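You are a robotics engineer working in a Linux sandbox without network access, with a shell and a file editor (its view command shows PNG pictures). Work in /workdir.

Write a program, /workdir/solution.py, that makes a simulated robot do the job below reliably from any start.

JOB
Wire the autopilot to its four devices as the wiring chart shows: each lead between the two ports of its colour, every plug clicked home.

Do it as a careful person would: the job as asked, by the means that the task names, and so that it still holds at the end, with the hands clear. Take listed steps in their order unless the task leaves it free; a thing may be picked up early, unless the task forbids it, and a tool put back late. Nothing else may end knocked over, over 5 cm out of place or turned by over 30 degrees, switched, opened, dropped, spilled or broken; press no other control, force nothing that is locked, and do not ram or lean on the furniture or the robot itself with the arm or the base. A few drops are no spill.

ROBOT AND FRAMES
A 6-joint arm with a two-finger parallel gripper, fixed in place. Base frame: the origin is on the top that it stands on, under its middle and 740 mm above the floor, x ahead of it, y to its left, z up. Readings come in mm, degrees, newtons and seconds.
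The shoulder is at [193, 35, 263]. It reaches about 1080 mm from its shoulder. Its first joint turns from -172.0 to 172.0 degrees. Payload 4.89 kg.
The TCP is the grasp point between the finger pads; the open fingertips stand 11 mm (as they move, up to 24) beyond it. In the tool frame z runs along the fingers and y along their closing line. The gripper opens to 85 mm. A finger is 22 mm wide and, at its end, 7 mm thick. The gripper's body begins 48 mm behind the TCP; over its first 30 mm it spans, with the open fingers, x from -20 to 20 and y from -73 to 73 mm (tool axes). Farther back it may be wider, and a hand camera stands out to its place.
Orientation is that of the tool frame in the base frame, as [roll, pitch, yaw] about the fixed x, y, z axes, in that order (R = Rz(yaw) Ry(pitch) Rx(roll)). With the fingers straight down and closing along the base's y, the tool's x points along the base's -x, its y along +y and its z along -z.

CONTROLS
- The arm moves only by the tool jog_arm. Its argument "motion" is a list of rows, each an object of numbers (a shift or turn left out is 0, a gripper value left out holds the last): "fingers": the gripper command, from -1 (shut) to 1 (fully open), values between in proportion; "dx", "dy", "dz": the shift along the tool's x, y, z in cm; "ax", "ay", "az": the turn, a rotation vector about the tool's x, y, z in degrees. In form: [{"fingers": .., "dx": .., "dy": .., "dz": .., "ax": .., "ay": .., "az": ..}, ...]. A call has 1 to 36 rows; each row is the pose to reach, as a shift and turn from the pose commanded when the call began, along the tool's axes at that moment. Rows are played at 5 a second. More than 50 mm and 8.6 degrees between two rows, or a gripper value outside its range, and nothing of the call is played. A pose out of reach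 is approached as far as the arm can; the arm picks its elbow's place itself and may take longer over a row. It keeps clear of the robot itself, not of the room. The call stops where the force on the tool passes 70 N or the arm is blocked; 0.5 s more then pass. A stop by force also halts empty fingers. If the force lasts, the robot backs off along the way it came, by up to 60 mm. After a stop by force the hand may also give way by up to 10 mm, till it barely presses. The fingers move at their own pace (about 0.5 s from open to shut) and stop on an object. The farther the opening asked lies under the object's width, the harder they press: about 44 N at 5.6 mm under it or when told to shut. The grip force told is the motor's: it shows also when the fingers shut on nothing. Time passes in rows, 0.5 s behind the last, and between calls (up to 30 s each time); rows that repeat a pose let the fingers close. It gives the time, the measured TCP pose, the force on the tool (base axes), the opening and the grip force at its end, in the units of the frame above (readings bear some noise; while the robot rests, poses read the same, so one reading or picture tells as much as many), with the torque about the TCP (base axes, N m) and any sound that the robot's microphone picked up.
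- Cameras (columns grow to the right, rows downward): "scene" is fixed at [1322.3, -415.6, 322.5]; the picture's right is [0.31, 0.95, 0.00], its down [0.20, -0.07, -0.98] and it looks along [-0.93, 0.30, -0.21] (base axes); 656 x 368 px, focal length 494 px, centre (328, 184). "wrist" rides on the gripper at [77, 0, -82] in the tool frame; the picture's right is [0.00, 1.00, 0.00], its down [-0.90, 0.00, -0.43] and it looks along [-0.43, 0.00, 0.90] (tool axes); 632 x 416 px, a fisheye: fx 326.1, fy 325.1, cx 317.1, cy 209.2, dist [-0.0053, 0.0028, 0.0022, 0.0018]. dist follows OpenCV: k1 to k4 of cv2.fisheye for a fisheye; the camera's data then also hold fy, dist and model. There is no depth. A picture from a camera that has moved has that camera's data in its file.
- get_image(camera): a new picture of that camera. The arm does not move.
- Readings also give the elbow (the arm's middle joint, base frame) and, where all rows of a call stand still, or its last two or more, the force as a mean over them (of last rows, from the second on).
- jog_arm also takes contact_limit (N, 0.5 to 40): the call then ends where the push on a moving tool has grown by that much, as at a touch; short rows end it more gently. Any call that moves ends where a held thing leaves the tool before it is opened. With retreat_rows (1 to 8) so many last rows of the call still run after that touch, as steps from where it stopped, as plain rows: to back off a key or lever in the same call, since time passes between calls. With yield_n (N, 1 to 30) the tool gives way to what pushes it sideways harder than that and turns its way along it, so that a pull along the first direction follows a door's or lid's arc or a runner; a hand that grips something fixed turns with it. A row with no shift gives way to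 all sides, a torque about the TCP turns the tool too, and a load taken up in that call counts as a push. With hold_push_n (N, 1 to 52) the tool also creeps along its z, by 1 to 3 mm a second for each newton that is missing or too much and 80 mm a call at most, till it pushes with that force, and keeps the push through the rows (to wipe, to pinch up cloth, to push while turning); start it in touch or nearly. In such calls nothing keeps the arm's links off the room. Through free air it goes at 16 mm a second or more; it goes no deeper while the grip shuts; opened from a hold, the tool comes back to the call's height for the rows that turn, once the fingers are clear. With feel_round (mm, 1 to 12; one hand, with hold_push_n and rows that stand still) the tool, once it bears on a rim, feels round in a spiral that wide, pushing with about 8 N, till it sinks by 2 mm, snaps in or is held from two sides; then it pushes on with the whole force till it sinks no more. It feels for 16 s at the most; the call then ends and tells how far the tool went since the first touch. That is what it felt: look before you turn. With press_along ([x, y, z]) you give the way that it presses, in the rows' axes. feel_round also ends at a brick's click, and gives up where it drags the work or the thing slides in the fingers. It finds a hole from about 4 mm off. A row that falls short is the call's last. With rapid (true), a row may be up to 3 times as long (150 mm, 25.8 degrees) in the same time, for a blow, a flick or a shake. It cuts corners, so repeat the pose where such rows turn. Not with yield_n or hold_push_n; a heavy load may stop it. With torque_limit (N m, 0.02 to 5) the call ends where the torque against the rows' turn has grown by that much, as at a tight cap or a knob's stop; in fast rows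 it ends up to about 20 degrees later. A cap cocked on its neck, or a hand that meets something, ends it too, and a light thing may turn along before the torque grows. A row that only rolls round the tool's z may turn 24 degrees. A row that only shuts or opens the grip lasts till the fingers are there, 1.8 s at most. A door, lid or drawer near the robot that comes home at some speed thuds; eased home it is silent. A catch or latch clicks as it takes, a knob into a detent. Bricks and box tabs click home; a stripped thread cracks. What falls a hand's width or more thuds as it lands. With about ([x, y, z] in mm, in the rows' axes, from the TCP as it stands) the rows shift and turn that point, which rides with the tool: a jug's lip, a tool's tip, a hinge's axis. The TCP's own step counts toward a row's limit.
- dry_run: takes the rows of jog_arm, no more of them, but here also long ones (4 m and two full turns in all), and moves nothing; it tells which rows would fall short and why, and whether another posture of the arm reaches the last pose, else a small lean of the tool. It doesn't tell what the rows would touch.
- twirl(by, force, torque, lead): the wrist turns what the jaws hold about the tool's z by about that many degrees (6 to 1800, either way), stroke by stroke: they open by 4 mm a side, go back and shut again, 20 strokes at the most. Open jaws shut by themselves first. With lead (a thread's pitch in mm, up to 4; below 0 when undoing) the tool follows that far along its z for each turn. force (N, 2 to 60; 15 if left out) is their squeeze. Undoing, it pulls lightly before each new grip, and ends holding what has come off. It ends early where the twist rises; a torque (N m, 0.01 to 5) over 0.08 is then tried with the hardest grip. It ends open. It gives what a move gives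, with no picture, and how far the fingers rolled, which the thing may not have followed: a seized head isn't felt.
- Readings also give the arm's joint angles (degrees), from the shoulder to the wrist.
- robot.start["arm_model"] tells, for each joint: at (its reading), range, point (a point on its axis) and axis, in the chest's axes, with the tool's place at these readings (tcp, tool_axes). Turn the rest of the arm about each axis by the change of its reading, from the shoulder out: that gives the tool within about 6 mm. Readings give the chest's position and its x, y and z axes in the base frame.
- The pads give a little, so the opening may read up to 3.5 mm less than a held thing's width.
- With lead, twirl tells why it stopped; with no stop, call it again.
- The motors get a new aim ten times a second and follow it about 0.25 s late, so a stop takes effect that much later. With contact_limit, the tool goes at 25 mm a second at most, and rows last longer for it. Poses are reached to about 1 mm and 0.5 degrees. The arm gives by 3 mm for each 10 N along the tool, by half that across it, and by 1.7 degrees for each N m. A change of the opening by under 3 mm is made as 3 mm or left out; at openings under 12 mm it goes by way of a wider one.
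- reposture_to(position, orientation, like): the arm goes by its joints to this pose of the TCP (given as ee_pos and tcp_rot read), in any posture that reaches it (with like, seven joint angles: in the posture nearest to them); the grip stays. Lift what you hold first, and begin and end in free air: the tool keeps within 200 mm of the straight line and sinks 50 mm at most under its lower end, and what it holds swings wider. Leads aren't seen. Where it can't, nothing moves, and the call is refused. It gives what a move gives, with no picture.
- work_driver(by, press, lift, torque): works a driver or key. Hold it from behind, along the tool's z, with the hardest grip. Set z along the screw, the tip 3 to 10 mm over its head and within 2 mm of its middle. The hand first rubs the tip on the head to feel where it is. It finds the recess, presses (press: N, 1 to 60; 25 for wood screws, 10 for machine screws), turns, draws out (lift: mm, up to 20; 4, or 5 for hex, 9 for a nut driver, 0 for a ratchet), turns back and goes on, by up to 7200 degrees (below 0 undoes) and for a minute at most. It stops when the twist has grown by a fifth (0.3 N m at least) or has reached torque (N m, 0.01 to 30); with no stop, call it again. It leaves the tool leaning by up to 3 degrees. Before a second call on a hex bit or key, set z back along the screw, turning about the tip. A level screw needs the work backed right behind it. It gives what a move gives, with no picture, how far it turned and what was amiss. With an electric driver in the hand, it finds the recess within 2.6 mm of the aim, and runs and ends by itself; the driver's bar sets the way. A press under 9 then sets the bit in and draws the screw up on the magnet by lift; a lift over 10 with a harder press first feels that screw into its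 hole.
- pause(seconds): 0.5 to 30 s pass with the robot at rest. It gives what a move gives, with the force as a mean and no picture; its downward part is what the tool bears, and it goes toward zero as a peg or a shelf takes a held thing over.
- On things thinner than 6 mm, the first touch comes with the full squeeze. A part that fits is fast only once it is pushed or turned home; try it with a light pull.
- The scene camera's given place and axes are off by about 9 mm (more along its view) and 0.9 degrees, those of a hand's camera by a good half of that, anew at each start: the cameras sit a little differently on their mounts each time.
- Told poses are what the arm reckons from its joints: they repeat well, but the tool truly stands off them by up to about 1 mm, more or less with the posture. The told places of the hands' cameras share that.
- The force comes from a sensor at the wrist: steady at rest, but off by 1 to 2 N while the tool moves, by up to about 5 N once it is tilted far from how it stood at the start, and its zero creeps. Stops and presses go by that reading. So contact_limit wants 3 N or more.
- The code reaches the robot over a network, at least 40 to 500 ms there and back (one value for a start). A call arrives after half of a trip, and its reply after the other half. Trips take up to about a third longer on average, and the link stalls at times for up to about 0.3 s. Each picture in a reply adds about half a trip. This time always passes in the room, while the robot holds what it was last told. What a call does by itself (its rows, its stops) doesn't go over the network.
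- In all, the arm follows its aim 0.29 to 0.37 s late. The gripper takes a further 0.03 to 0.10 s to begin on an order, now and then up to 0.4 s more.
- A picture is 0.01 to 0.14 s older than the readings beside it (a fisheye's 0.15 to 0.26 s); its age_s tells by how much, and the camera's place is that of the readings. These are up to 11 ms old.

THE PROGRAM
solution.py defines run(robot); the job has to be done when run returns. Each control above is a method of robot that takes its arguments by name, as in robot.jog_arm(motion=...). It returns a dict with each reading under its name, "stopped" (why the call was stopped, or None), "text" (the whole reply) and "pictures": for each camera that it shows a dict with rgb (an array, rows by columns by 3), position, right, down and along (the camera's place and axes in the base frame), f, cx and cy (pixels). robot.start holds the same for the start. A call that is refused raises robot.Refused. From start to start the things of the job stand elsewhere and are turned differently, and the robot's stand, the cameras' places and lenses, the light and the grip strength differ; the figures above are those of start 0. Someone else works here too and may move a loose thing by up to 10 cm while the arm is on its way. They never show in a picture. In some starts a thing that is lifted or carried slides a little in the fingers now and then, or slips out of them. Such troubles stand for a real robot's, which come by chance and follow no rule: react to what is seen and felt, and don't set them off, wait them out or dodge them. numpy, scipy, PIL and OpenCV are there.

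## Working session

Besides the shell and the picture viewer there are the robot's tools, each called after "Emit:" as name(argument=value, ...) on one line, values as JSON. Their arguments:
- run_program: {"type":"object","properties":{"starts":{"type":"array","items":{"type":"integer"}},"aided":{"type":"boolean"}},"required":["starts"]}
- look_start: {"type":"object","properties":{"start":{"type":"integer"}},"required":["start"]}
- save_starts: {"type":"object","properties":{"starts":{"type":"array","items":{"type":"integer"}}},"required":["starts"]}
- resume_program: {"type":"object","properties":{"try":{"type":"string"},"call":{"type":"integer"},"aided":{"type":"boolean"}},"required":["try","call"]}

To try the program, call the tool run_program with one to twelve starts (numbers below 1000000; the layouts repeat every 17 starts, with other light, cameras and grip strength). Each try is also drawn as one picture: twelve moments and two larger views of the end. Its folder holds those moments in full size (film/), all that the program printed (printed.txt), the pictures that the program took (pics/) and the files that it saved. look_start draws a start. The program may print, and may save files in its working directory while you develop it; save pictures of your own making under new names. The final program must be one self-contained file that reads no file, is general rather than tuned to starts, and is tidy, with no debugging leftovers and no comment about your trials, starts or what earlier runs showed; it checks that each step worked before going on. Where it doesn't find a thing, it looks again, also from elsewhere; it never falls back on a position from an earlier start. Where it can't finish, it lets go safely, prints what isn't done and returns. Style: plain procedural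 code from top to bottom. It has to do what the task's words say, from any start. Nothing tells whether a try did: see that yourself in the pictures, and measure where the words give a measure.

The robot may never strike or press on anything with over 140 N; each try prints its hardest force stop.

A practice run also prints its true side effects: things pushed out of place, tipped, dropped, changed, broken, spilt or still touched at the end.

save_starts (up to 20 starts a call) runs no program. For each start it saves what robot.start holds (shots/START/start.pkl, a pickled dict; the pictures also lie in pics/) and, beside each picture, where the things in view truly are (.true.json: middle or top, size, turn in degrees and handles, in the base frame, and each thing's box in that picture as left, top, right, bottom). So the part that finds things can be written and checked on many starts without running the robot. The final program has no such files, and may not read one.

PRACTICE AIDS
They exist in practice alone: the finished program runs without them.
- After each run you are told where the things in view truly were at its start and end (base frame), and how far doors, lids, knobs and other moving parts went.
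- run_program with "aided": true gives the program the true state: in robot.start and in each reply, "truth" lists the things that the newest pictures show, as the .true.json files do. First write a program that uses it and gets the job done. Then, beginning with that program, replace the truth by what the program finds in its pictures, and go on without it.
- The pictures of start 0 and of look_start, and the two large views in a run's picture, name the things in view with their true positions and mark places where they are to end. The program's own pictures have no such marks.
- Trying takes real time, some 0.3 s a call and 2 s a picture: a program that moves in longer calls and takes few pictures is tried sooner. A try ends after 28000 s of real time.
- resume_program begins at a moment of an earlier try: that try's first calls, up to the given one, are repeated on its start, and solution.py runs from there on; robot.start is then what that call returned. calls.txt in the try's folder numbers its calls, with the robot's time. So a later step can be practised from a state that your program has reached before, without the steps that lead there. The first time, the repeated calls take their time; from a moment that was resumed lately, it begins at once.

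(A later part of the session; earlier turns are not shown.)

View /workdir/tmp/a.png

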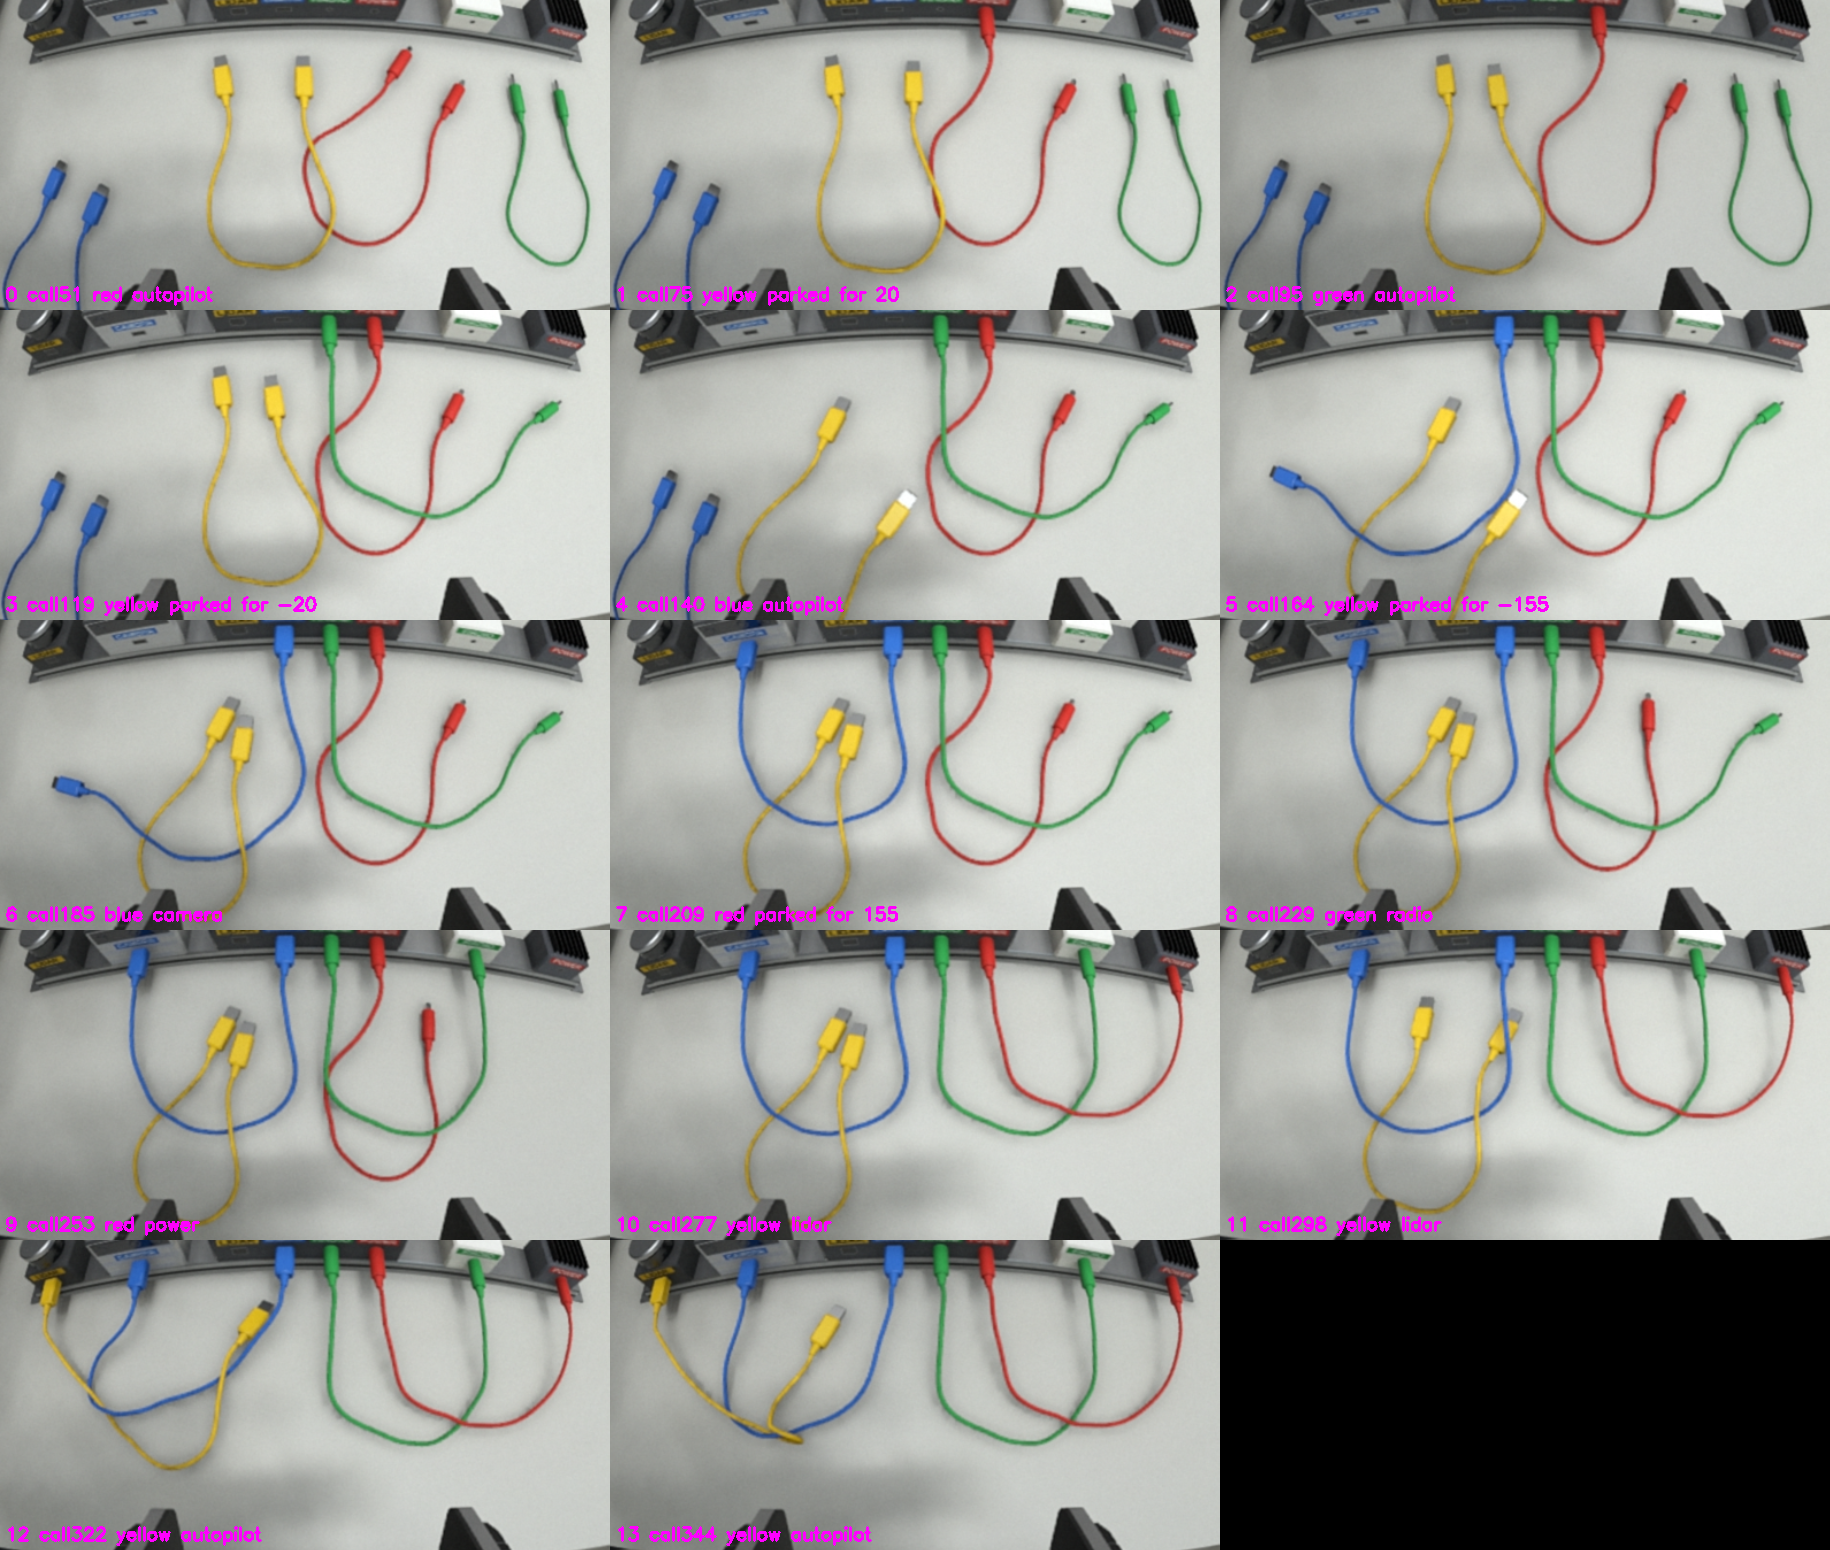

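```bash
cd /workdir; ls; wc -l src/*.py; cat build.sh; cat src/a_core.py
```

```text
build.sh
explore1.py
explore2.py
explore3.py
explore4.py
explore5.py
explore6.py
explore7.py
harness.py
kin.py
lib.py
mont.py
off.py
pics
runs
sh.sh
shots
solution.py
src
start0
t1.py
t10.py
t11.py
t12.py
t13.py
t14.py
t2.py
t3.py
t4.py
t5.py
t6.py
t7.py
t8.py
t9.py
tmp
v1.py
v2.py
v3.py
v4.py
  350 src/a_core.py
  153 src/b_rig.py
  239 src/c_plan.py
  381 src/d_work.py
    6 src/x_cal.py
   20 src/x_key.py
   24 src/x_reach.py
   44 src/x_tol.py
   33 src/z_dev.py
 1250 total
cd /workdir/src && cat a_core.py b_rig.py c_plan.py d_work.py "$@" > ../solution.py
"""Wire the autopilot to its four devices, plug by plug, with the wrist camera.

The rig is found by the coloured labels over its ports, which also serve to calibrate the camera.
From then on all places are in the rig's frame: the origin is on the table under the middle of the
port faces, x runs along the rail, y into the ports and z up.
A hand pose is [x, y, z, heading, tilt, roll]: the fingers lean by tilt from straight down toward heading,
close across the heading and carry the camera on their leading side; roll turns all that about the heading.
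"""
from types import SimpleNamespace

import cv2
import numpy as np
from scipy.optimize import least_squares
from scipy.spatial.transform import Rotation

# Plug bodies in mm; every body is BODY long, with a boot behind it and a metal tip before it.
PLUGS = {
    'yellow': dict(width=16, height=13, tip=13, round=False),
    'blue': dict(width=16, height=12, tip=9, round=False),
    'green': dict(width=13, height=13, tip=14, round=True),
    'red': dict(width=13, height=13, tip=10, round=True),
}
BODY = 30
BOOT = 10

# Ports from left to right: colour, device, place on the rail, width and height of the label's middle.
PORTS = [dict(colour=colour, device=device, x=x, label_width=width, label_z=z)
         for colour, device, x, width, z in (
             ('yellow', 'lidar', -260, 44, 53.5), ('blue', 'camera', -155, 44, 53.5),
             ('yellow', 'autopilot', -60, 36, 55), ('blue', 'autopilot', -20, 36, 55),
             ('green', 'autopilot', 20, 36, 55), ('red', 'autopilot', 60, 36, 55),
             ('green', 'radio', 155, 44, 53.5), ('red', 'power', 260, 44, 53.5))]
PORT_Z = 40
LABEL_HEIGHT = 9
HOME_WITHIN = 2.3

# Points of the tool: the camera, and the corner of the fingertips that is lowest when the hand tilts.
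CAMERA = np.array([77, 0, -82])
CORNER = np.array([-11, 0, 24])

INTO_RIG = 90
UP = np.array([0., 0., 1.])

S = SimpleNamespace()


# ---------------------------------------------------------------- moving

def unit(heading):
    return np.array([np.cos(np.radians(heading)), np.sin(np.radians(heading)), 0.])


def wrapped(angle, middle=0):
    return (angle - middle + 180) % 360 - 180 + middle


def hand_axes(heading, tilt, roll):
    return Rotation.from_euler('ZXY', [heading, roll, -tilt], degrees=True).as_matrix() * [1, -1, -1]


def pose_of(place, axes):
    heading, roll, lean = Rotation.from_matrix(axes * [1, -1, -1]).as_euler('ZXY', degrees=True)
    return np.array([*place, wrapped(heading, 120), -lean, roll])


def pose_with(point, place, heading, tilt, roll=0):
    """The hand pose that puts this point of the tool at this place."""
    return np.array([*(np.asarray(place) - hand_axes(heading, tilt, roll) @ point), heading, tilt, roll])


def shifted(pose, shift):
    return pose + [*shift, 0, 0, 0]


def at_height(pose, z):
    return shifted(pose, (z - pose[2]) * UP)


def measured():
    """The place and the axes of the tool at the last reading."""
    turn = Rotation.from_euler('xyz', S.reply['tcp_rot'], degrees=True).as_matrix()
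    return S.axes.T @ (np.array(S.reply['ee_pos']) - S.origin), S.axes.T @ turn


def aimed():
    return pose_of(*S.aim)


def force():
    return S.axes.T @ np.array(S.reply['wrist_force'])


def steps_through(way, step, turn):
    steps, last = [], aimed()
    for pose in way:
        change = np.asarray(pose, float) - last
        count = int(np.ceil(max(1, np.linalg.norm(change[:3]) / step, np.linalg.norm(change[3:]) / turn)))
        steps += [last + change * k / count for k in range(1, count + 1)]
        last = steps[-1]
    return steps


def rows_for(steps):
    place, axes = S.aim
    rows = []
    for pose in steps:
        shift = axes.T @ (pose[:3] - place) / 10
        turn = Rotation.from_matrix(axes.T @ hand_axes(*pose[3:])).as_rotvec(degrees=True)
        rows.append(dict(zip(('dx', 'dy', 'dz', 'ax', 'ay', 'az'), map(float, [*shift, *turn]))))
    return rows


def reachable(*way):
    steps = steps_through(way, 1000, 60)
    return 'every row is in reach' in S.robot.dry_run(motion=rows_for(steps))['text']


def trust_reading(share):
    """Shift the reckoned aim toward the measured pose, which scatters round it."""
    (place, axes), (seen_place, seen_axes) = S.aim, measured()
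    turn = Rotation.from_matrix(axes.T @ seen_axes) ** share
    S.aim = place + share * (seen_place - place), axes @ turn.as_matrix()


def move(*way, step=35, rest=1, opening=None, **options):
    """Move through the given poses; tells whether the hand got to the last one."""
    steps = steps_through(way, step, 7)
    steps += [steps[-1]] * rest
    while steps:
        part, steps = steps[:36], steps[36:]
        rows = rows_for(part)
        if opening is not None:
            rows[0]['fingers'] = opening / 42.5 - 1
        S.reply = S.robot.jog_arm(motion=rows, **options)
        S.aim = part[-1][:3], hand_axes(*part[-1][3:])
        if S.reply['stopped'] or 'out of reach' in S.reply['text']:
            S.aim, S.readings = measured(), 1
            return False
    if rest and np.linalg.norm(force()) < 4:
        S.readings = min(S.readings + 1, 6)
        trust_reading(1 / S.readings)
    return True


def flip_wrist(pose):
    """Go to this pose in free air with the wrist turned the other way; tells whether that worked."""
    like = list(S.reply['joint angles'])
    like[4:] = wrapped(like[4] + 180, 100), -like[5], wrapped(like[6] + 180)
    place = S.origin + S.axes @ pose[:3]
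    turn = Rotation.from_matrix(S.axes @ hand_axes(*pose[3:])).as_euler('xyz', degrees=True)
    try:
        S.reply = S.robot.reposture_to(position=place.tolist(), orientation=turn.tolist(), like=like)
    except S.robot.Refused:
        return False
    S.aim, S.readings = measured(), 1
    return S.reply['joint angles'][5] * like[5] > 0


def set_fingers(opening):
    move(aimed(), rest=3, opening=opening)
    return S.reply['grip_width']


# ---------------------------------------------------------------- seeing

def tints(rgb):
    """For each lead colour, how strongly each pixel shows it: about 1 on the colour itself, 0 on grey."""
    r, g, b = np.moveaxis(rgb.astype(np.float32), -1, 0)
    level = np.maximum(np.maximum(r, g), b) + 15
    return {'yellow': (np.minimum(r, g) - b - np.maximum(0, np.abs(r - g) - 0.3 * level)) / level / 0.55,
            'blue': (b - np.maximum(r, g)) / level / 0.38,
            'green': (g - np.maximum(r, b)) / level / 0.42,
            'red': (r - np.maximum(g, b) - np.maximum(0, g - b)) / level / 0.58}


def placed(view, mount, origin, axes):
    """The view with its camera corrected by mount (shift, turn) and given in the frame origin, axes."""
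    told = view['told']
    told_axes = np.column_stack([told['right'], told['down'], told['along']])
    turn = Rotation.from_rotvec(mount[3:], degrees=True).as_matrix()
    return dict(view, place=axes.T @ (told['position'] + told_axes @ mount[:3] - origin),
                axes=axes.T @ told_axes @ turn)


def look():
    told = S.robot.get_image(camera='wrist')['pictures']['wrist']
    return placed(dict(told=told, tints=tints(told['rgb'])), S.mount, S.origin, S.axes)


def fisheye_stretch(told, angle):
    return np.polyval([*told['dist'][::-1], 1], angle ** 2)


def project(view, points):
    told = view['told']
    x, y, z = np.moveaxis((points - view['place']) @ view['axes'], -1, 0)
    off = np.hypot(x, y) + 1e-9
    angle = np.arctan2(off, z)
    scale = angle * fisheye_stretch(told, angle) / off
    return np.stack([told['cx'] + told['f'] * scale * x, told['cy'] + told['fy'] * scale * y], -1)


def in_picture(view, points):
    pixels = project(view, points)
    size = np.array(view['told']['rgb'].shape[1::-1])
    return bool(np.all((pixels > 1) & (pixels < size - 2)) and np.linalg.norm(pixels - size / 2, axis=-1).max() < 335)


def on_level(view, pixels, z):
    """Where the rays through these pixels meet the level z."""
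    told = view['told']
    x, y = (pixels[:, 0] - told['cx']) / told['f'], (pixels[:, 1] - told['cy']) / told['fy']
    off = np.hypot(x, y) + 1e-9
    angle = off / fisheye_stretch(told, off)
    rays = np.column_stack([x * np.sin(angle) / off, y * np.sin(angle) / off, np.cos(angle)]) @ view['axes'].T
    return view['place'] + rays * ((z - view['place'][2]) / np.minimum(rays[:, 2:], -1e-3))


def sample(view, points, colour):
    """The colour's tint at a grid of points."""
    pixels = project(view, points).astype(np.float32)
    return cv2.remap(view['tints'][colour], pixels[..., 0], pixels[..., 1], cv2.INTER_LINEAR)


# ---------------------------------------------------------------- plugs on the table

def table_map(view, xs, ys, z=7):
    """Soft masks of the four colours on the level z, as seen from above with one cell for each mm."""
    x, y = np.meshgrid(np.arange(*xs), np.arange(*ys))
    points = np.stack([x, y, np.full(x.shape, z)], -1).astype(float)
    masks = {colour: np.clip((sample(view, points, colour) - 0.25) / 0.35, 0, 1) for colour in PLUGS}
    return dict(masks=masks, corner=np.array([xs[0], ys[0]]))


def plug_pattern(colour, heading):
    """Weights of a plug's body, of its boot and of the bare table around them."""
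    y, x = np.mgrid[-32:33, -32:33]
    ahead = unit(heading)
    along, across = x * ahead[0] + y * ahead[1], np.abs(y * ahead[0] - x * ahead[1])
    half = PLUGS[colour]['width'] / 2
    body = (np.abs(along) < BODY / 2) & (across < half - 0.5)
    boot = (along < -BODY / 2) & (along > -BODY / 2 - BOOT - 4) & (across < 3)
    around = ((np.abs(along) < BODY / 2 + 9) & (across < half + 6)
              & ~((np.abs(along) < BODY / 2 + 1) & (across < half + 1)) & ~((along < 0) & (across < 5)))
    return [(part / part.sum()).astype(np.float32) for part in (body, boot, around)]


def spot_plugs(table, colour):
    """Plugs of this colour in a table map, the clearest first."""
    own = table['masks'][colour]
    hidden = np.max([mask for other, mask in table['masks'].items() if other != colour], axis=0)
    maybe = np.maximum(own, 0.5 * hidden)
    thick = cv2.blur(own, (11, 11))
    found = []
    while thick.max() > 0.55 and len(found) < 12:
        row, column = np.unravel_index(thick.argmax(), thick.shape)
        own_near, maybe_near = (cv2.getRectSubPix(mask, (97, 97), (int(column), int(row))) for mask in (own, maybe))
        best = dict(score=-1)
        for heading in range(0, 360, 6):
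            body, boot, around = plug_pattern(colour, heading)
            score = (cv2.matchTemplate(maybe_near, 0.8 * body + 0.2 * boot, cv2.TM_CCORR)
                     - cv2.matchTemplate(own_near, around, cv2.TM_CCORR))
            _, top, _, cell = cv2.minMaxLoc(score)
            if top > best['score']:
                middle = table['corner'] + [column, row] + cell - 16
                best = dict(score=top, colour=colour, heading=wrapped(heading, 120), pitch=0,
                            middle=np.array([*middle, PLUGS[colour]['height'] / 2]))
        cv2.circle(thick, (int(column), int(row)), 14, 0, -1)
        found.append(best)
    plugs = []
    for plug in sorted(found, key=lambda plug: -plug['score']):
        if plug['score'] > 0.55 and all(np.linalg.norm(plug['middle'] - other['middle']) > 13 for other in plugs):
            plugs.append(plug)
    return plugs


def plug_axes(plug):
    """Columns: toward the tip, to the left, up."""
    ahead = unit(plug['heading']) * np.cos(np.radians(plug['pitch'])) + UP * np.sin(np.radians(plug['pitch']))
    left = unit(plug['heading'] + 90)
    return np.column_stack([ahead, left, np.cross(ahead, left)])


def plug_solids(colour):
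    """Corner points of the body and of the boot, in the plug's axes."""
    kind = PLUGS[colour]
    angles = np.radians(np.arange(0, 360, 15))
    ring = np.column_stack([0 * angles, np.cos(angles), np.sin(angles)])
    if kind['round']:
        body = np.concatenate([ring * kind['width'] / 2 + [end * BODY / 2, 0, 0] for end in (-1, 1)])
    else:
        signs = np.array([[a, b, c] for a in (-1, 1) for b in (-1, 1) for c in (-1, 1)])
        half = np.array([BODY, kind['width'], kind['height']]) / 2
        body = np.concatenate([signs * (half - 1.5 * (1 - axis)) for axis in np.eye(3)])
    return body, np.concatenate([ring * 4.2 - [BODY / 2, 0, 0], ring * 2.8 - [BODY / 2 + BOOT, 0, 0]])


def outside(view, plug, pixels):
    """How many pixels each of these lies outside the plug's outline; below 0 inside."""
    axes, distances = plug_axes(plug), []
    for solid in plug_solids(plug['colour']):
        corners = project(view, plug['middle'] + solid @ axes.T)
        corners = corners[cv2.convexHull(corners.astype(np.float32), returnPoints=False)[:, 0]]
        normals = (np.roll(corners, -1, axis=0) - corners) @ [[0, -1], [1, 0]]
        normals /= np.linalg.norm(normals, axis=1, keepdims=True) + 1e-9
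        distances.append((pixels @ normals.T - np.sum(corners * normals, axis=1)).max(axis=1))
    return np.minimum(*distances)


def changed(plug, change):
    return dict(plug, middle=plug['middle'] + plug_axes(plug) @ change[:3],
                heading=plug['heading'] + change[3], pitch=plug['pitch'] + change[4])


def edge_pixels(view, plug, band):
    """The pixels near the plug's outline that no other lead hides, and how much of its colour each shows."""
    middle = project(view, plug['middle'])
    per_mm = view['told']['f'] / np.linalg.norm(plug['middle'] - view['place'])
    rows, columns = np.indices(view['told']['rgb'].shape[:2])
    cord = project(view, plug['middle'] - (BODY / 2 + BOOT + 5) * plug_axes(plug)[:, 0])
    others = np.max([tint for colour, tint in view['tints'].items() if colour != plug['colour']], axis=0)
    usable = ((np.hypot(columns - middle[0], rows - middle[1]) < 30 * per_mm)
              & (np.hypot(columns - cord[0], rows - cord[1]) > 8 * per_mm)
              & (cv2.dilate(others, np.ones((3, 3))) < 0.4))
    pixels = np.column_stack([columns[usable], rows[usable]]).astype(float)
    tint, distance = view['tints'][plug['colour']][usable], outside(view, plug, pixels)
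    level = max(0.6, np.percentile(tint[distance < 0], 70)) if np.any(distance < 0) else 1
    near = np.abs(distance) < band * per_mm
    return pixels[near], np.clip((tint[near] / level - 0.2) / 0.6, 0, 1)


def fit_plug(plug, views, leeway):
    """Fit the plug's outline to the views. leeway: how far it may be off along, across, up, in heading and pitch.

    The result's 'misfit' is the share of the pixels near the outline that disagree.
    """
    guess = np.zeros(6)
    for band, softness in ((7, 6), (4, 3), (2.5, 2)):
        edges = [(view, *edge_pixels(view, changed(plug, guess), band)) for view in views]

        def misses(trial):
            swell = 1.5 * np.tanh(trial[5] / 1.5)
            parts = [0.5 - 0.5 * np.tanh((outside(view, changed(plug, trial), pixels) - swell) * 2 / softness) - shown
                     for view, pixels, shown in edges]
            return np.concatenate([*parts, 2 * trial / [*leeway, 0.5]])

        fit = least_squares(misses, guess, loss='linear', diff_step=None, xtol=1e-3, ftol=1e-4, max_nfev=15)
        guess = fit.x
    wrong = np.abs(fit.fun[:-6]) > 0.6
    return dict(changed(plug, guess), misfit=wrong.mean() if len(wrong) > 50 else 1, swell=guess[5])
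```

```bash
cd /workdir; cat src/b_rig.py
```

```text
# ---------------------------------------------------------------- finding the rig

def find_leads():
    """Sweep the bench from high up; gives the middle of the plugs and the way they point."""
    start = aimed()
    move(at_height(start, max(start[2], 380)), opening=85)
    sightings, plugs = [], []
    for azimuth in (-25, -45, -5, -65, 15, -85, 35, -105, 55, -125, 75):
        place = 560 * unit(azimuth) + 460 * UP
        pose = pose_with(CAMERA, place, azimuth + 90, 25)
        if not (reachable(pose) and move(pose, rest=3)):
            continue
        x, y = place[:2].astype(int)
        table = table_map(look(), (x - 480, x + 480), (y - 480, y + 480))
        seen = [plug for colour in PLUGS for plug in spot_plugs(table, colour)]
        # Only what lies on the table is at the same place in two views; the chart's drawings are not.
        for plug in seen:
            if any(same_plug(plug, other) for other in sightings) and not any(same_plug(plug, other) for other in plugs):
                plugs.append(plug)
        sightings += seen
        if len(plugs) >= 6:
            break
    if len(plugs) < 2:
        return None
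    way = sum(unit(plug['heading']) for plug in plugs)
    return np.mean([plug['middle'] for plug in plugs], axis=0), np.degrees(np.arctan2(way[1], way[0]))


def same_plug(one, other):
    return one['colour'] == other['colour'] and np.linalg.norm(one['middle'] - other['middle']) < 22


def spot_rig(view):
    """Match coloured patches to the row of labels; gives the rig's x, y and turn, or None."""
    patches = {}
    for colour in PLUGS:
        mask = cv2.morphologyEx((view['tints'][colour] > 0.35).astype(np.uint8), cv2.MORPH_CLOSE, np.ones((3, 5)))
        _, _, stats, middles = cv2.connectedComponentsWithStats(mask)
        area = stats[:, cv2.CC_STAT_AREA]
        places = on_level(view, middles[(area > 12) & (area < 1500)], 54)
        patches[colour] = places[:, 0] + 1j * places[:, 1]
    if min(map(len, patches.values())) == 0:
        return None
    best, least = None, 2.5
    for k, left in enumerate(PORTS):
        for right in PORTS[k + 1:]:
            if right['x'] - left['x'] < 200:
                continue
            for a in patches[left['colour']]:
                for b in patches[right['colour']]:
                    along = (b - a) / (right['x'] - left['x'])
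                    if abs(abs(along) - 1) > 0.1:
                        continue
                    middle = a - along * left['x']
                    misses = sum(min(1, (np.abs(patches[port['colour']] - middle - along * port['x']).min() / 12) ** 2)
                                 for port in PORTS)
                    if misses < least:
                        best, least = np.array([middle.real, middle.imag, np.degrees(np.angle(along))]), misses
    return best


def label_middle(port):
    return np.array([port['x'], 0, port['label_z']])


def measure_label(view, port):
    """The middle of the port's label on the plane of the faces, or None if it is not seen whole."""
    cell = 0.25
    corners = [[side * (port['label_width'] / 2 + 3), 0, rise] for side in (-1, 1) for rise in (-8, 8)]
    if not in_picture(view, label_middle(port) + corners):
        return None
    x, z = np.meshgrid(np.arange(-42, 42.1, cell), np.arange(-20, 20.1, cell))
    tint = sample(view, label_middle(port) + np.stack([x, 0 * x, z], -1), port['colour'])
    level = np.percentile(tint, 98)
    if level < 0.45:
        return None
    mask = cv2.morphologyEx((tint > level / 2).astype(np.uint8), cv2.MORPH_CLOSE, np.ones((13, 25)))
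    outlines, _ = cv2.findContours(mask, cv2.RETR_EXTERNAL, cv2.CHAIN_APPROX_NONE)
    outline = cv2.convexHull(max(outlines, key=cv2.contourArea))
    moments = cv2.moments(outline)
    width = np.ptp(outline[..., 0]) * cell
    height = moments['m00'] * cell ** 2 / max(width, 1)
    if abs(width / port['label_width'] - 1) > 0.09 or abs(height - LABEL_HEIGHT) > 2.5:
        return None
    return label_middle(port) + [x.min() + moments['m10'] / moments['m00'] * cell, 0,
                                 z.min() + moments['m01'] / moments['m00'] * cell]


def rig_frame(rig):
    return np.array([rig[0], rig[1], 0.]), Rotation.from_euler('z', rig[2], degrees=True).as_matrix()


def fit_rig(views, rig, mount):
    """Fit the rig's place and the camera's place on its mount to the labels in the views."""
    sightings = []
    for view in views:
        view = placed(view, mount, *rig_frame(rig))
        labels = [(port, measure_label(view, port)) for port in PORTS]
        pairs = [(label_middle(port), project(view, seen)) for port, seen in labels if seen is not None]
        if pairs:
            sightings.append((view, *map(np.array, zip(*pairs))))

    def misses(guess):
        parts = [(project(placed(view, guess[3:], *rig_frame(guess[:3])), points) - pixels).ravel()
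                 for view, points, pixels in sightings]
        return np.concatenate([*parts, 0.3 * guess[3:] / [5, 5, 8, 0.6, 0.6, 0.6]])

    fit = least_squares(misses, np.concatenate([rig, mount]), loss='soft_l1', f_scale=0.5)
    count = sum(len(points) for _, points, _ in sightings)
    return fit.x[:3], fit.x[3:], count, np.sqrt(np.mean(fit.fun ** 2))


def use_frame(rig):
    place, axes = S.origin + S.axes @ S.aim[0], S.axes @ S.aim[1]
    S.origin, S.axes = rig_frame(rig)
    S.aim = S.axes.T @ (place - S.origin), S.axes.T @ axes


def find_rig():
    """Find the rig, calibrate the camera on it and change to its frame; tells whether that worked."""
    use_frame([0, 0, 0])
    S.mount = np.zeros(6)
    leads = find_leads()
    if leads is None:
        return False
    middle, heading = leads
    rig = None
    for turn, back, height in ((0, 150, 280), (-30, 150, 280), (30, 150, 280), (0, 70, 270), (0, 240, 300),
                               (-60, 120, 300), (60, 120, 300)):
        way = wrapped(heading + turn, 120)
        pose = pose_with(CAMERA, [*(middle - back * unit(way))[:2], height], way, 55)
        if reachable(pose) and move(pose, rest=3):
            views = [look()]
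            rig = spot_rig(views[0])
            if rig is not None:
                break
    if rig is None:
        return False
    use_frame(rig)
    for x, y, z, heading, tilt in ((0, -190, 190, 90, 65), (-110, -140, 170, 120, 58), (-170, -110, 170, 90, 42),
                                   (-110, -110, 170, 55, 52), (0, -150, 160, 90, 72), (0, -100, 170, 90, 38),
                                   (110, -110, 170, 125, 52), (110, -140, 170, 60, 58), (190, -100, 170, 90, 38)):
        pose = pose_with(CAMERA, [x, y, z], heading, tilt)
        if reachable(pose) and move(pose, rest=3):
            views.append(look())
            rig, S.mount, _, _ = fit_rig(views, rig, S.mount)
            use_frame(rig)
    rig, S.mount, count, miss = fit_rig(views[1:], rig, S.mount)
    use_frame(rig)
    print(f'   rig at {np.round(rig, 1)}, from {count} label sightings that agree to {miss:.2f} px')
    return count >= 16 and miss < 1.5
```

```bash
cd /workdir; cat src/c_plan.py
```

```text
# ---------------------------------------------------------------- choosing a grip

def seated_plug(port):
    return dict(colour=port['colour'], middle=np.array([port['x'], -BODY / 2, PORT_Z]), heading=INTO_RIG, pitch=0)


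def hand_points(opening):
    """Points on the fingers, the gripper and the camera, in the tool's axes."""
    half, points = opening / 2, []
    for z, depth, inner, outer in ((24, 11, half, half + 7), (12, 11, half, half + 7), (0, 11, half, half + 8),
                                   (-14, 14, half, half + 14), (-30, 20, half, half + 24), (-48, 20, 0, half + 34),
                                   (-75, 36, 0, 62), (-110, 56, 0, 45), (-160, 48, 0, 48), (-220, 55, 0, 55)):
        points += [(x, side * y, z) for x in np.linspace(-depth, depth, 5)
                   for y in np.linspace(inner, outer, 3) for side in (-1, 1)]
    points += [(x, y, z) for x in (60, 94) for y in (-17, 0, 17) for z in (-65, -99)]
    return np.array(points, float)


def hand_clear(pose, opening):
    """Whether the hand keeps off the devices, the aerials, the chart and the plugs that are in."""
    points = pose[:3] + hand_points(opening) @ hand_axes(*pose[3:]).T
    boxes = [([-305, -2, -9], [305, 95, 92]), ([110, 8, 0], [200, 55, 142]), ([-350, 95, 0], [350, 400, 275])]
    boxes += [([port['x'] - 10, -48, PORT_Z - 9], [port['x'] + 10, 0, PORT_Z + 9]) for port in S.seated]
    return not any(np.all((points > low) & (points < high), axis=1).any() for low, high in boxes)


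def grip_on(plug, tilt, twist=0):
    """A hand pose round the plug's body that leaves the front of the body free."""
    along = BODY / 2 - 4.5 - 22 * np.cos(np.radians(tilt))
    corner = plug['middle'] + plug_axes(plug) @ [along, 0, 1 - PLUGS[plug['colour']]['height'] / 2]
    corner[2] = max(corner[2], 1)
    return pose_with(CORNER, corner, plug['heading'] + twist, tilt + plug['pitch'])


def in_hand(plug, pose):
    """The plug as the fingers have it at this pose: its middle in the tool's axes, and the tilt that levels it."""
    middle = hand_axes(*pose[3:]).T @ (plug['middle'] - pose[:3]) * [1, 0, 1]
    return dict(colour=plug['colour'], middle=middle, tilt=pose[4] - plug['pitch'])


def hand_for(held, middle):
    """The hand pose that holds the plug level, with its middle here."""
    return pose_with(held['middle'], middle, INTO_RIG, held['tilt'])


def held_plug(held):
    place, axes = measured()
    pose = pose_of(place, axes)
    return dict(colour=held['colour'], middle=place + axes @ held['middle'], heading=pose[3], pitch=pose[4] - held['tilt'])


def cover(table, colours, middle, heading, along, across):
    """How many square mm of these colours lie in a strip on each side of a line."""
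    a, b = np.meshgrid(np.arange(*along), np.concatenate([np.arange(*across), -np.arange(*across)]))
    cells = (middle[:2] - table['corner'] + a[..., None] * unit(heading)[:2]
             + b[..., None] * unit(heading + 90)[:2]).astype(np.float32)
    return sum(cv2.remap(table['masks'][colour], cells[..., 0], cells[..., 1], cv2.INTER_LINEAR).sum()
               for colour in colours)


def clutter(table, colour, pose, width, opening):
    """How much cord the fingers would press on or pinch at this pose, besides the thing that they are to take."""
    corner = pose[:3] + hand_axes(*pose[3:]) @ CORNER
    along = (-5, min(24, 4 + 7 / np.tan(np.radians(max(pose[4], 5)))))
    others = [other for other in PLUGS if other != colour]
    return (cover(table, others, corner, pose[3], along, (0.5, opening / 2 + 8))
            + cover(table, [colour], corner, pose[3], along, (min(width / 2 + 4, opening / 2), opening / 2 + 8)))


def way_clear(pose, opening):
    return all(hand_clear(shifted(pose, rise * UP), opening) for rise in range(0, 80, 10))


def free_grips(plug, port, table):
    """Free grips from which the plug can go straight into the port, the best first: (pose, opening, pose at home)."""
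    width, grips = PLUGS[plug['colour']]['width'], []
    for tilt in (35, 28, 42, 20, 50, 14, 10):
        for twist in (0, -15, 15):
            pose = grip_on(plug, tilt, twist)
            home = hand_for(in_hand(plug, pose), seated_plug(port)['middle'])
            for opening in (width + 13, width + 7)[:1 if twist else 2]:
                mess = clutter(table, plug['colour'], pose, width, opening)
                if mess < 14 and hand_clear(home, width + 8) and way_clear(pose, opening):
                    cost = mess + abs(tilt - 35) / 3 + abs(twist) / 2 + 3 * (opening < width + 10)
                    grips.append((cost, pose, opening, home))
    return [grip[1:] for grip in sorted(grips, key=lambda grip: grip[0])]


def way_in(home):
    return [shifted(home, shift) for shift in ([0, -35, 22], [0, -20, 0], [0, 14, 0])]


def cramped(port):
    """Whether the port is too near to the robot for the wrist as it is turned now."""
    plug = seated_plug(port)
    return not any(reachable(*way_in(grip_on(plug, tilt))) for tilt in (35, 20))


def choose_grip(plug, port, table):
    for pose, opening, home in free_grips(plug, port, table):
        if reachable(shifted(pose, 70 * UP), pose, shifted(pose, 60 * UP), *way_in(home)):
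            return pose, opening
    return None


def follow_lead(plug, table):
    """Places on the plug and on along its cord: (mm behind the plug's middle, place, heading toward the tip)."""
    heading = plug['heading']
    line = [(behind, plug['middle'] - behind * unit(heading), heading) for behind in range(-5, 26, 6)]
    others = [colour for colour in PLUGS if colour != plug['colour']]

    def shown(way):
        strip = line[-1][1], way, (-16, -2), (0.5, 2)
        return min(1, (cover(table, [plug['colour']], *strip) + 0.4 * cover(table, others, *strip)) / 56)

    while line[-1][0] < 150:
        heading += max(range(-40, 41, 5), key=lambda turn: shown(heading + turn) - abs(turn) / 300)
        if shown(heading) < 0.25:
            break
        line.append((line[-1][0] + 6, line[-1][1] - 6 * unit(heading), wrapped(heading, 120)))
    return line


def choose_hold(plug, table, tolerance):
    """A free place to take the lead by, as near to the plug as may be: (pose, opening, mm behind), or None."""
    line, holds = follow_lead(plug, table), []
    for k, (behind, place, heading) in enumerate(line):
        on_body = behind < 20
        if not on_body and behind < 40:
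            continue
        width = PLUGS[plug['colour']]['width'] if on_body else 6
        for tilt in (12, 25, 0, 40):
            pose = pose_with(CORNER, place * [1, 1, 0] + UP, line[max(k - 1, 0)][2], tilt)
            for opening in (width + 12, width + 7):
                mess = clutter(table, plug['colour'], pose, width, opening)
                if mess < tolerance and way_clear(pose, opening):
                    holds.append((2 * mess + abs(behind - 13) / 3 + abs(tilt - 12) / 3 + 8 * (opening < width + 10),
                                  pose, opening, behind))
    for _, pose, opening, behind in sorted(holds, key=lambda hold: hold[0])[:40]:
        if reachable(shifted(pose, 70 * UP), pose, shifted(pose, 60 * UP)):
            return pose, opening, behind
    return None




# ---------------------------------------------------------------- choosing the order

def open_ports(colour):
    return [port for port in PORTS if port['colour'] == colour and port not in S.seated]


def mate_of(plug, plugs):
    return next((other for other in plugs if other is not plug and other['colour'] == plug['colour']), None)


def cord_course(plug, port, plugs):
    """Points along which the lead is likely to lie once this plug is in this port."""
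    mate = mate_of(plug, plugs)
    ends = [other['x'] for other in S.seated if other['colour'] == plug['colour']]
    course = [[port['x'], 0], [port['x'], -125]]
    if ends:
        depth = -235 + 0.4 * abs(ends[0] - port['x'])
        course += [[0.7 * port['x'] + 0.3 * ends[0], depth], [0.3 * port['x'] + 0.7 * ends[0], depth], [ends[0], -125]]
    elif mate:
        course.append((mate['middle'] - 130 * unit(mate['heading']))[:2])
    return np.concatenate([np.linspace(a, b, 25) for a, b in zip(course, course[1:])])


def burial(place, course):
    """From 0 to 1, how surely a cord on this course would be in the way of gripping a plug at this place."""
    return float(np.clip((42 - np.linalg.norm(course - place[:2], axis=1).min()) / 20, 0, 1))


def pieces(table, colour):
    count, labels, stats, _ = cv2.connectedComponentsWithStats((table['masks'][colour] > 0.2).astype(np.uint8))
    return [(labels == k).astype(np.uint8) for k in range(1, count) if stats[k, cv2.CC_STAT_AREA] > 60]


def underpasses(table, lower, upper):
    """Places where the lead of one colour passes under that of another, which there cuts it into pieces."""
    near = sum((cv2.dilate(piece, np.ones((31, 31))) for piece in pieces(table, lower)), 0 * table['masks'][lower])
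    return np.argwhere((near > 1) & (sum(pieces(table, upper)) > 0))[:, ::-1] + table['corner']


def hooked(plug, colour, table):
    """Whether the plug's cord is the lower one where it first crosses the lead of this colour."""
    under, over = (np.linalg.norm(underpasses(table, *pair) - plug['middle'][:2], axis=1).min(initial=1000)
                   for pair in ((plug['colour'], colour), (colour, plug['colour'])))
    return under < over


def job_cost(plug, port, plugs, table):
    """How much trouble it is likely to make to put this plug into this port next."""
    ports, mate = open_ports(plug['colour']), mate_of(plug, plugs)
    course = cord_course(plug, port, plugs)
    others = [other for other in plugs if other['colour'] != plug['colour']]
    cost = sum(burial(other['middle'], course) for other in others) + 1.5 * (not free_grips(plug, port, table))
    if mate and len(ports) == 2:
        side = 1 if port is ports[1] else -1
        twisted = side * (plug['middle'][0] - mate['middle'][0]) < 0
        passes_mate = side * (port['x'] - mate['middle'][0]) < 32
        cost += 5 * twisted + 4 * passes_mate
    left, right = sorted([plug['middle'][0], port['x']])
    passed = {other['colour'] for other in others if left < other['middle'][0] < right}
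    cost += sum(2.5 for colour in passed if hooked(plug, colour, table))
    return cost + 0.2 * (len(ports) == 1) - 0.5 * plug['score']


def next_job(table, plugs, tries):
    """The loose plug and the open port to do next, or None."""
    jobs = [(plug, port) for plug in plugs for port in open_ports(plug['colour'])]
    return min(jobs, key=lambda job: job_cost(*job, plugs, table) + 0.7 * tries[job[1]['x']], default=None)


def free_spots(plug, plugs, table, course=None):
    """Places where the plug, pointing at the rig, would lie free to be gripped and off this course; the best first."""
    colours = [colour for colour in PLUGS if colour != plug['colour']]
    mate = mate_of(plug, plugs)
    ends = [port for port in PORTS if port['colour'] == plug['colour']]
    ports = open_ports(plug['colour']) or ends
    port = ports[-1] if mate and mate['middle'][0] < plug['middle'][0] else ports[0]
    other_end, side = (ends[0], 1) if port is ends[1] else (ends[1], -1)
    limit = mate['middle'][0] if mate else other_end['x']
    spots = []
    for x in range(-310, 311, 10):
        for y in range(-190, -64, 15):
            spot = np.array([x, y, PLUGS[plug['colour']]['height'] / 2])
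            mess = (cover(table, colours, spot, INTO_RIG, (-40, 45), (0.5, 32))
                    + 2 * cover(table, colours, spot, INTO_RIG, (-25, 25), (0.5, 24)))
            mess += sum(300 if other in S.seated else 60 for other in PORTS
                        if other is not port and abs(other['x'] - x) < 38 and y > -150)
            mess += 300 * (side * (x - limit) < 38) + 3 * max(0, abs(x - limit) - 210)
            mess += 600 * burial(spot, course) if course is not None else 0
            detour = np.linalg.norm(spot - plug['middle']) + 0.3 * abs(x - port['x']) + 0.5 * abs(y + 70)
            spots.append((mess + 0.6 * detour, spot))
    return [spot for _, spot in sorted(spots, key=lambda spot: spot[0])]
```

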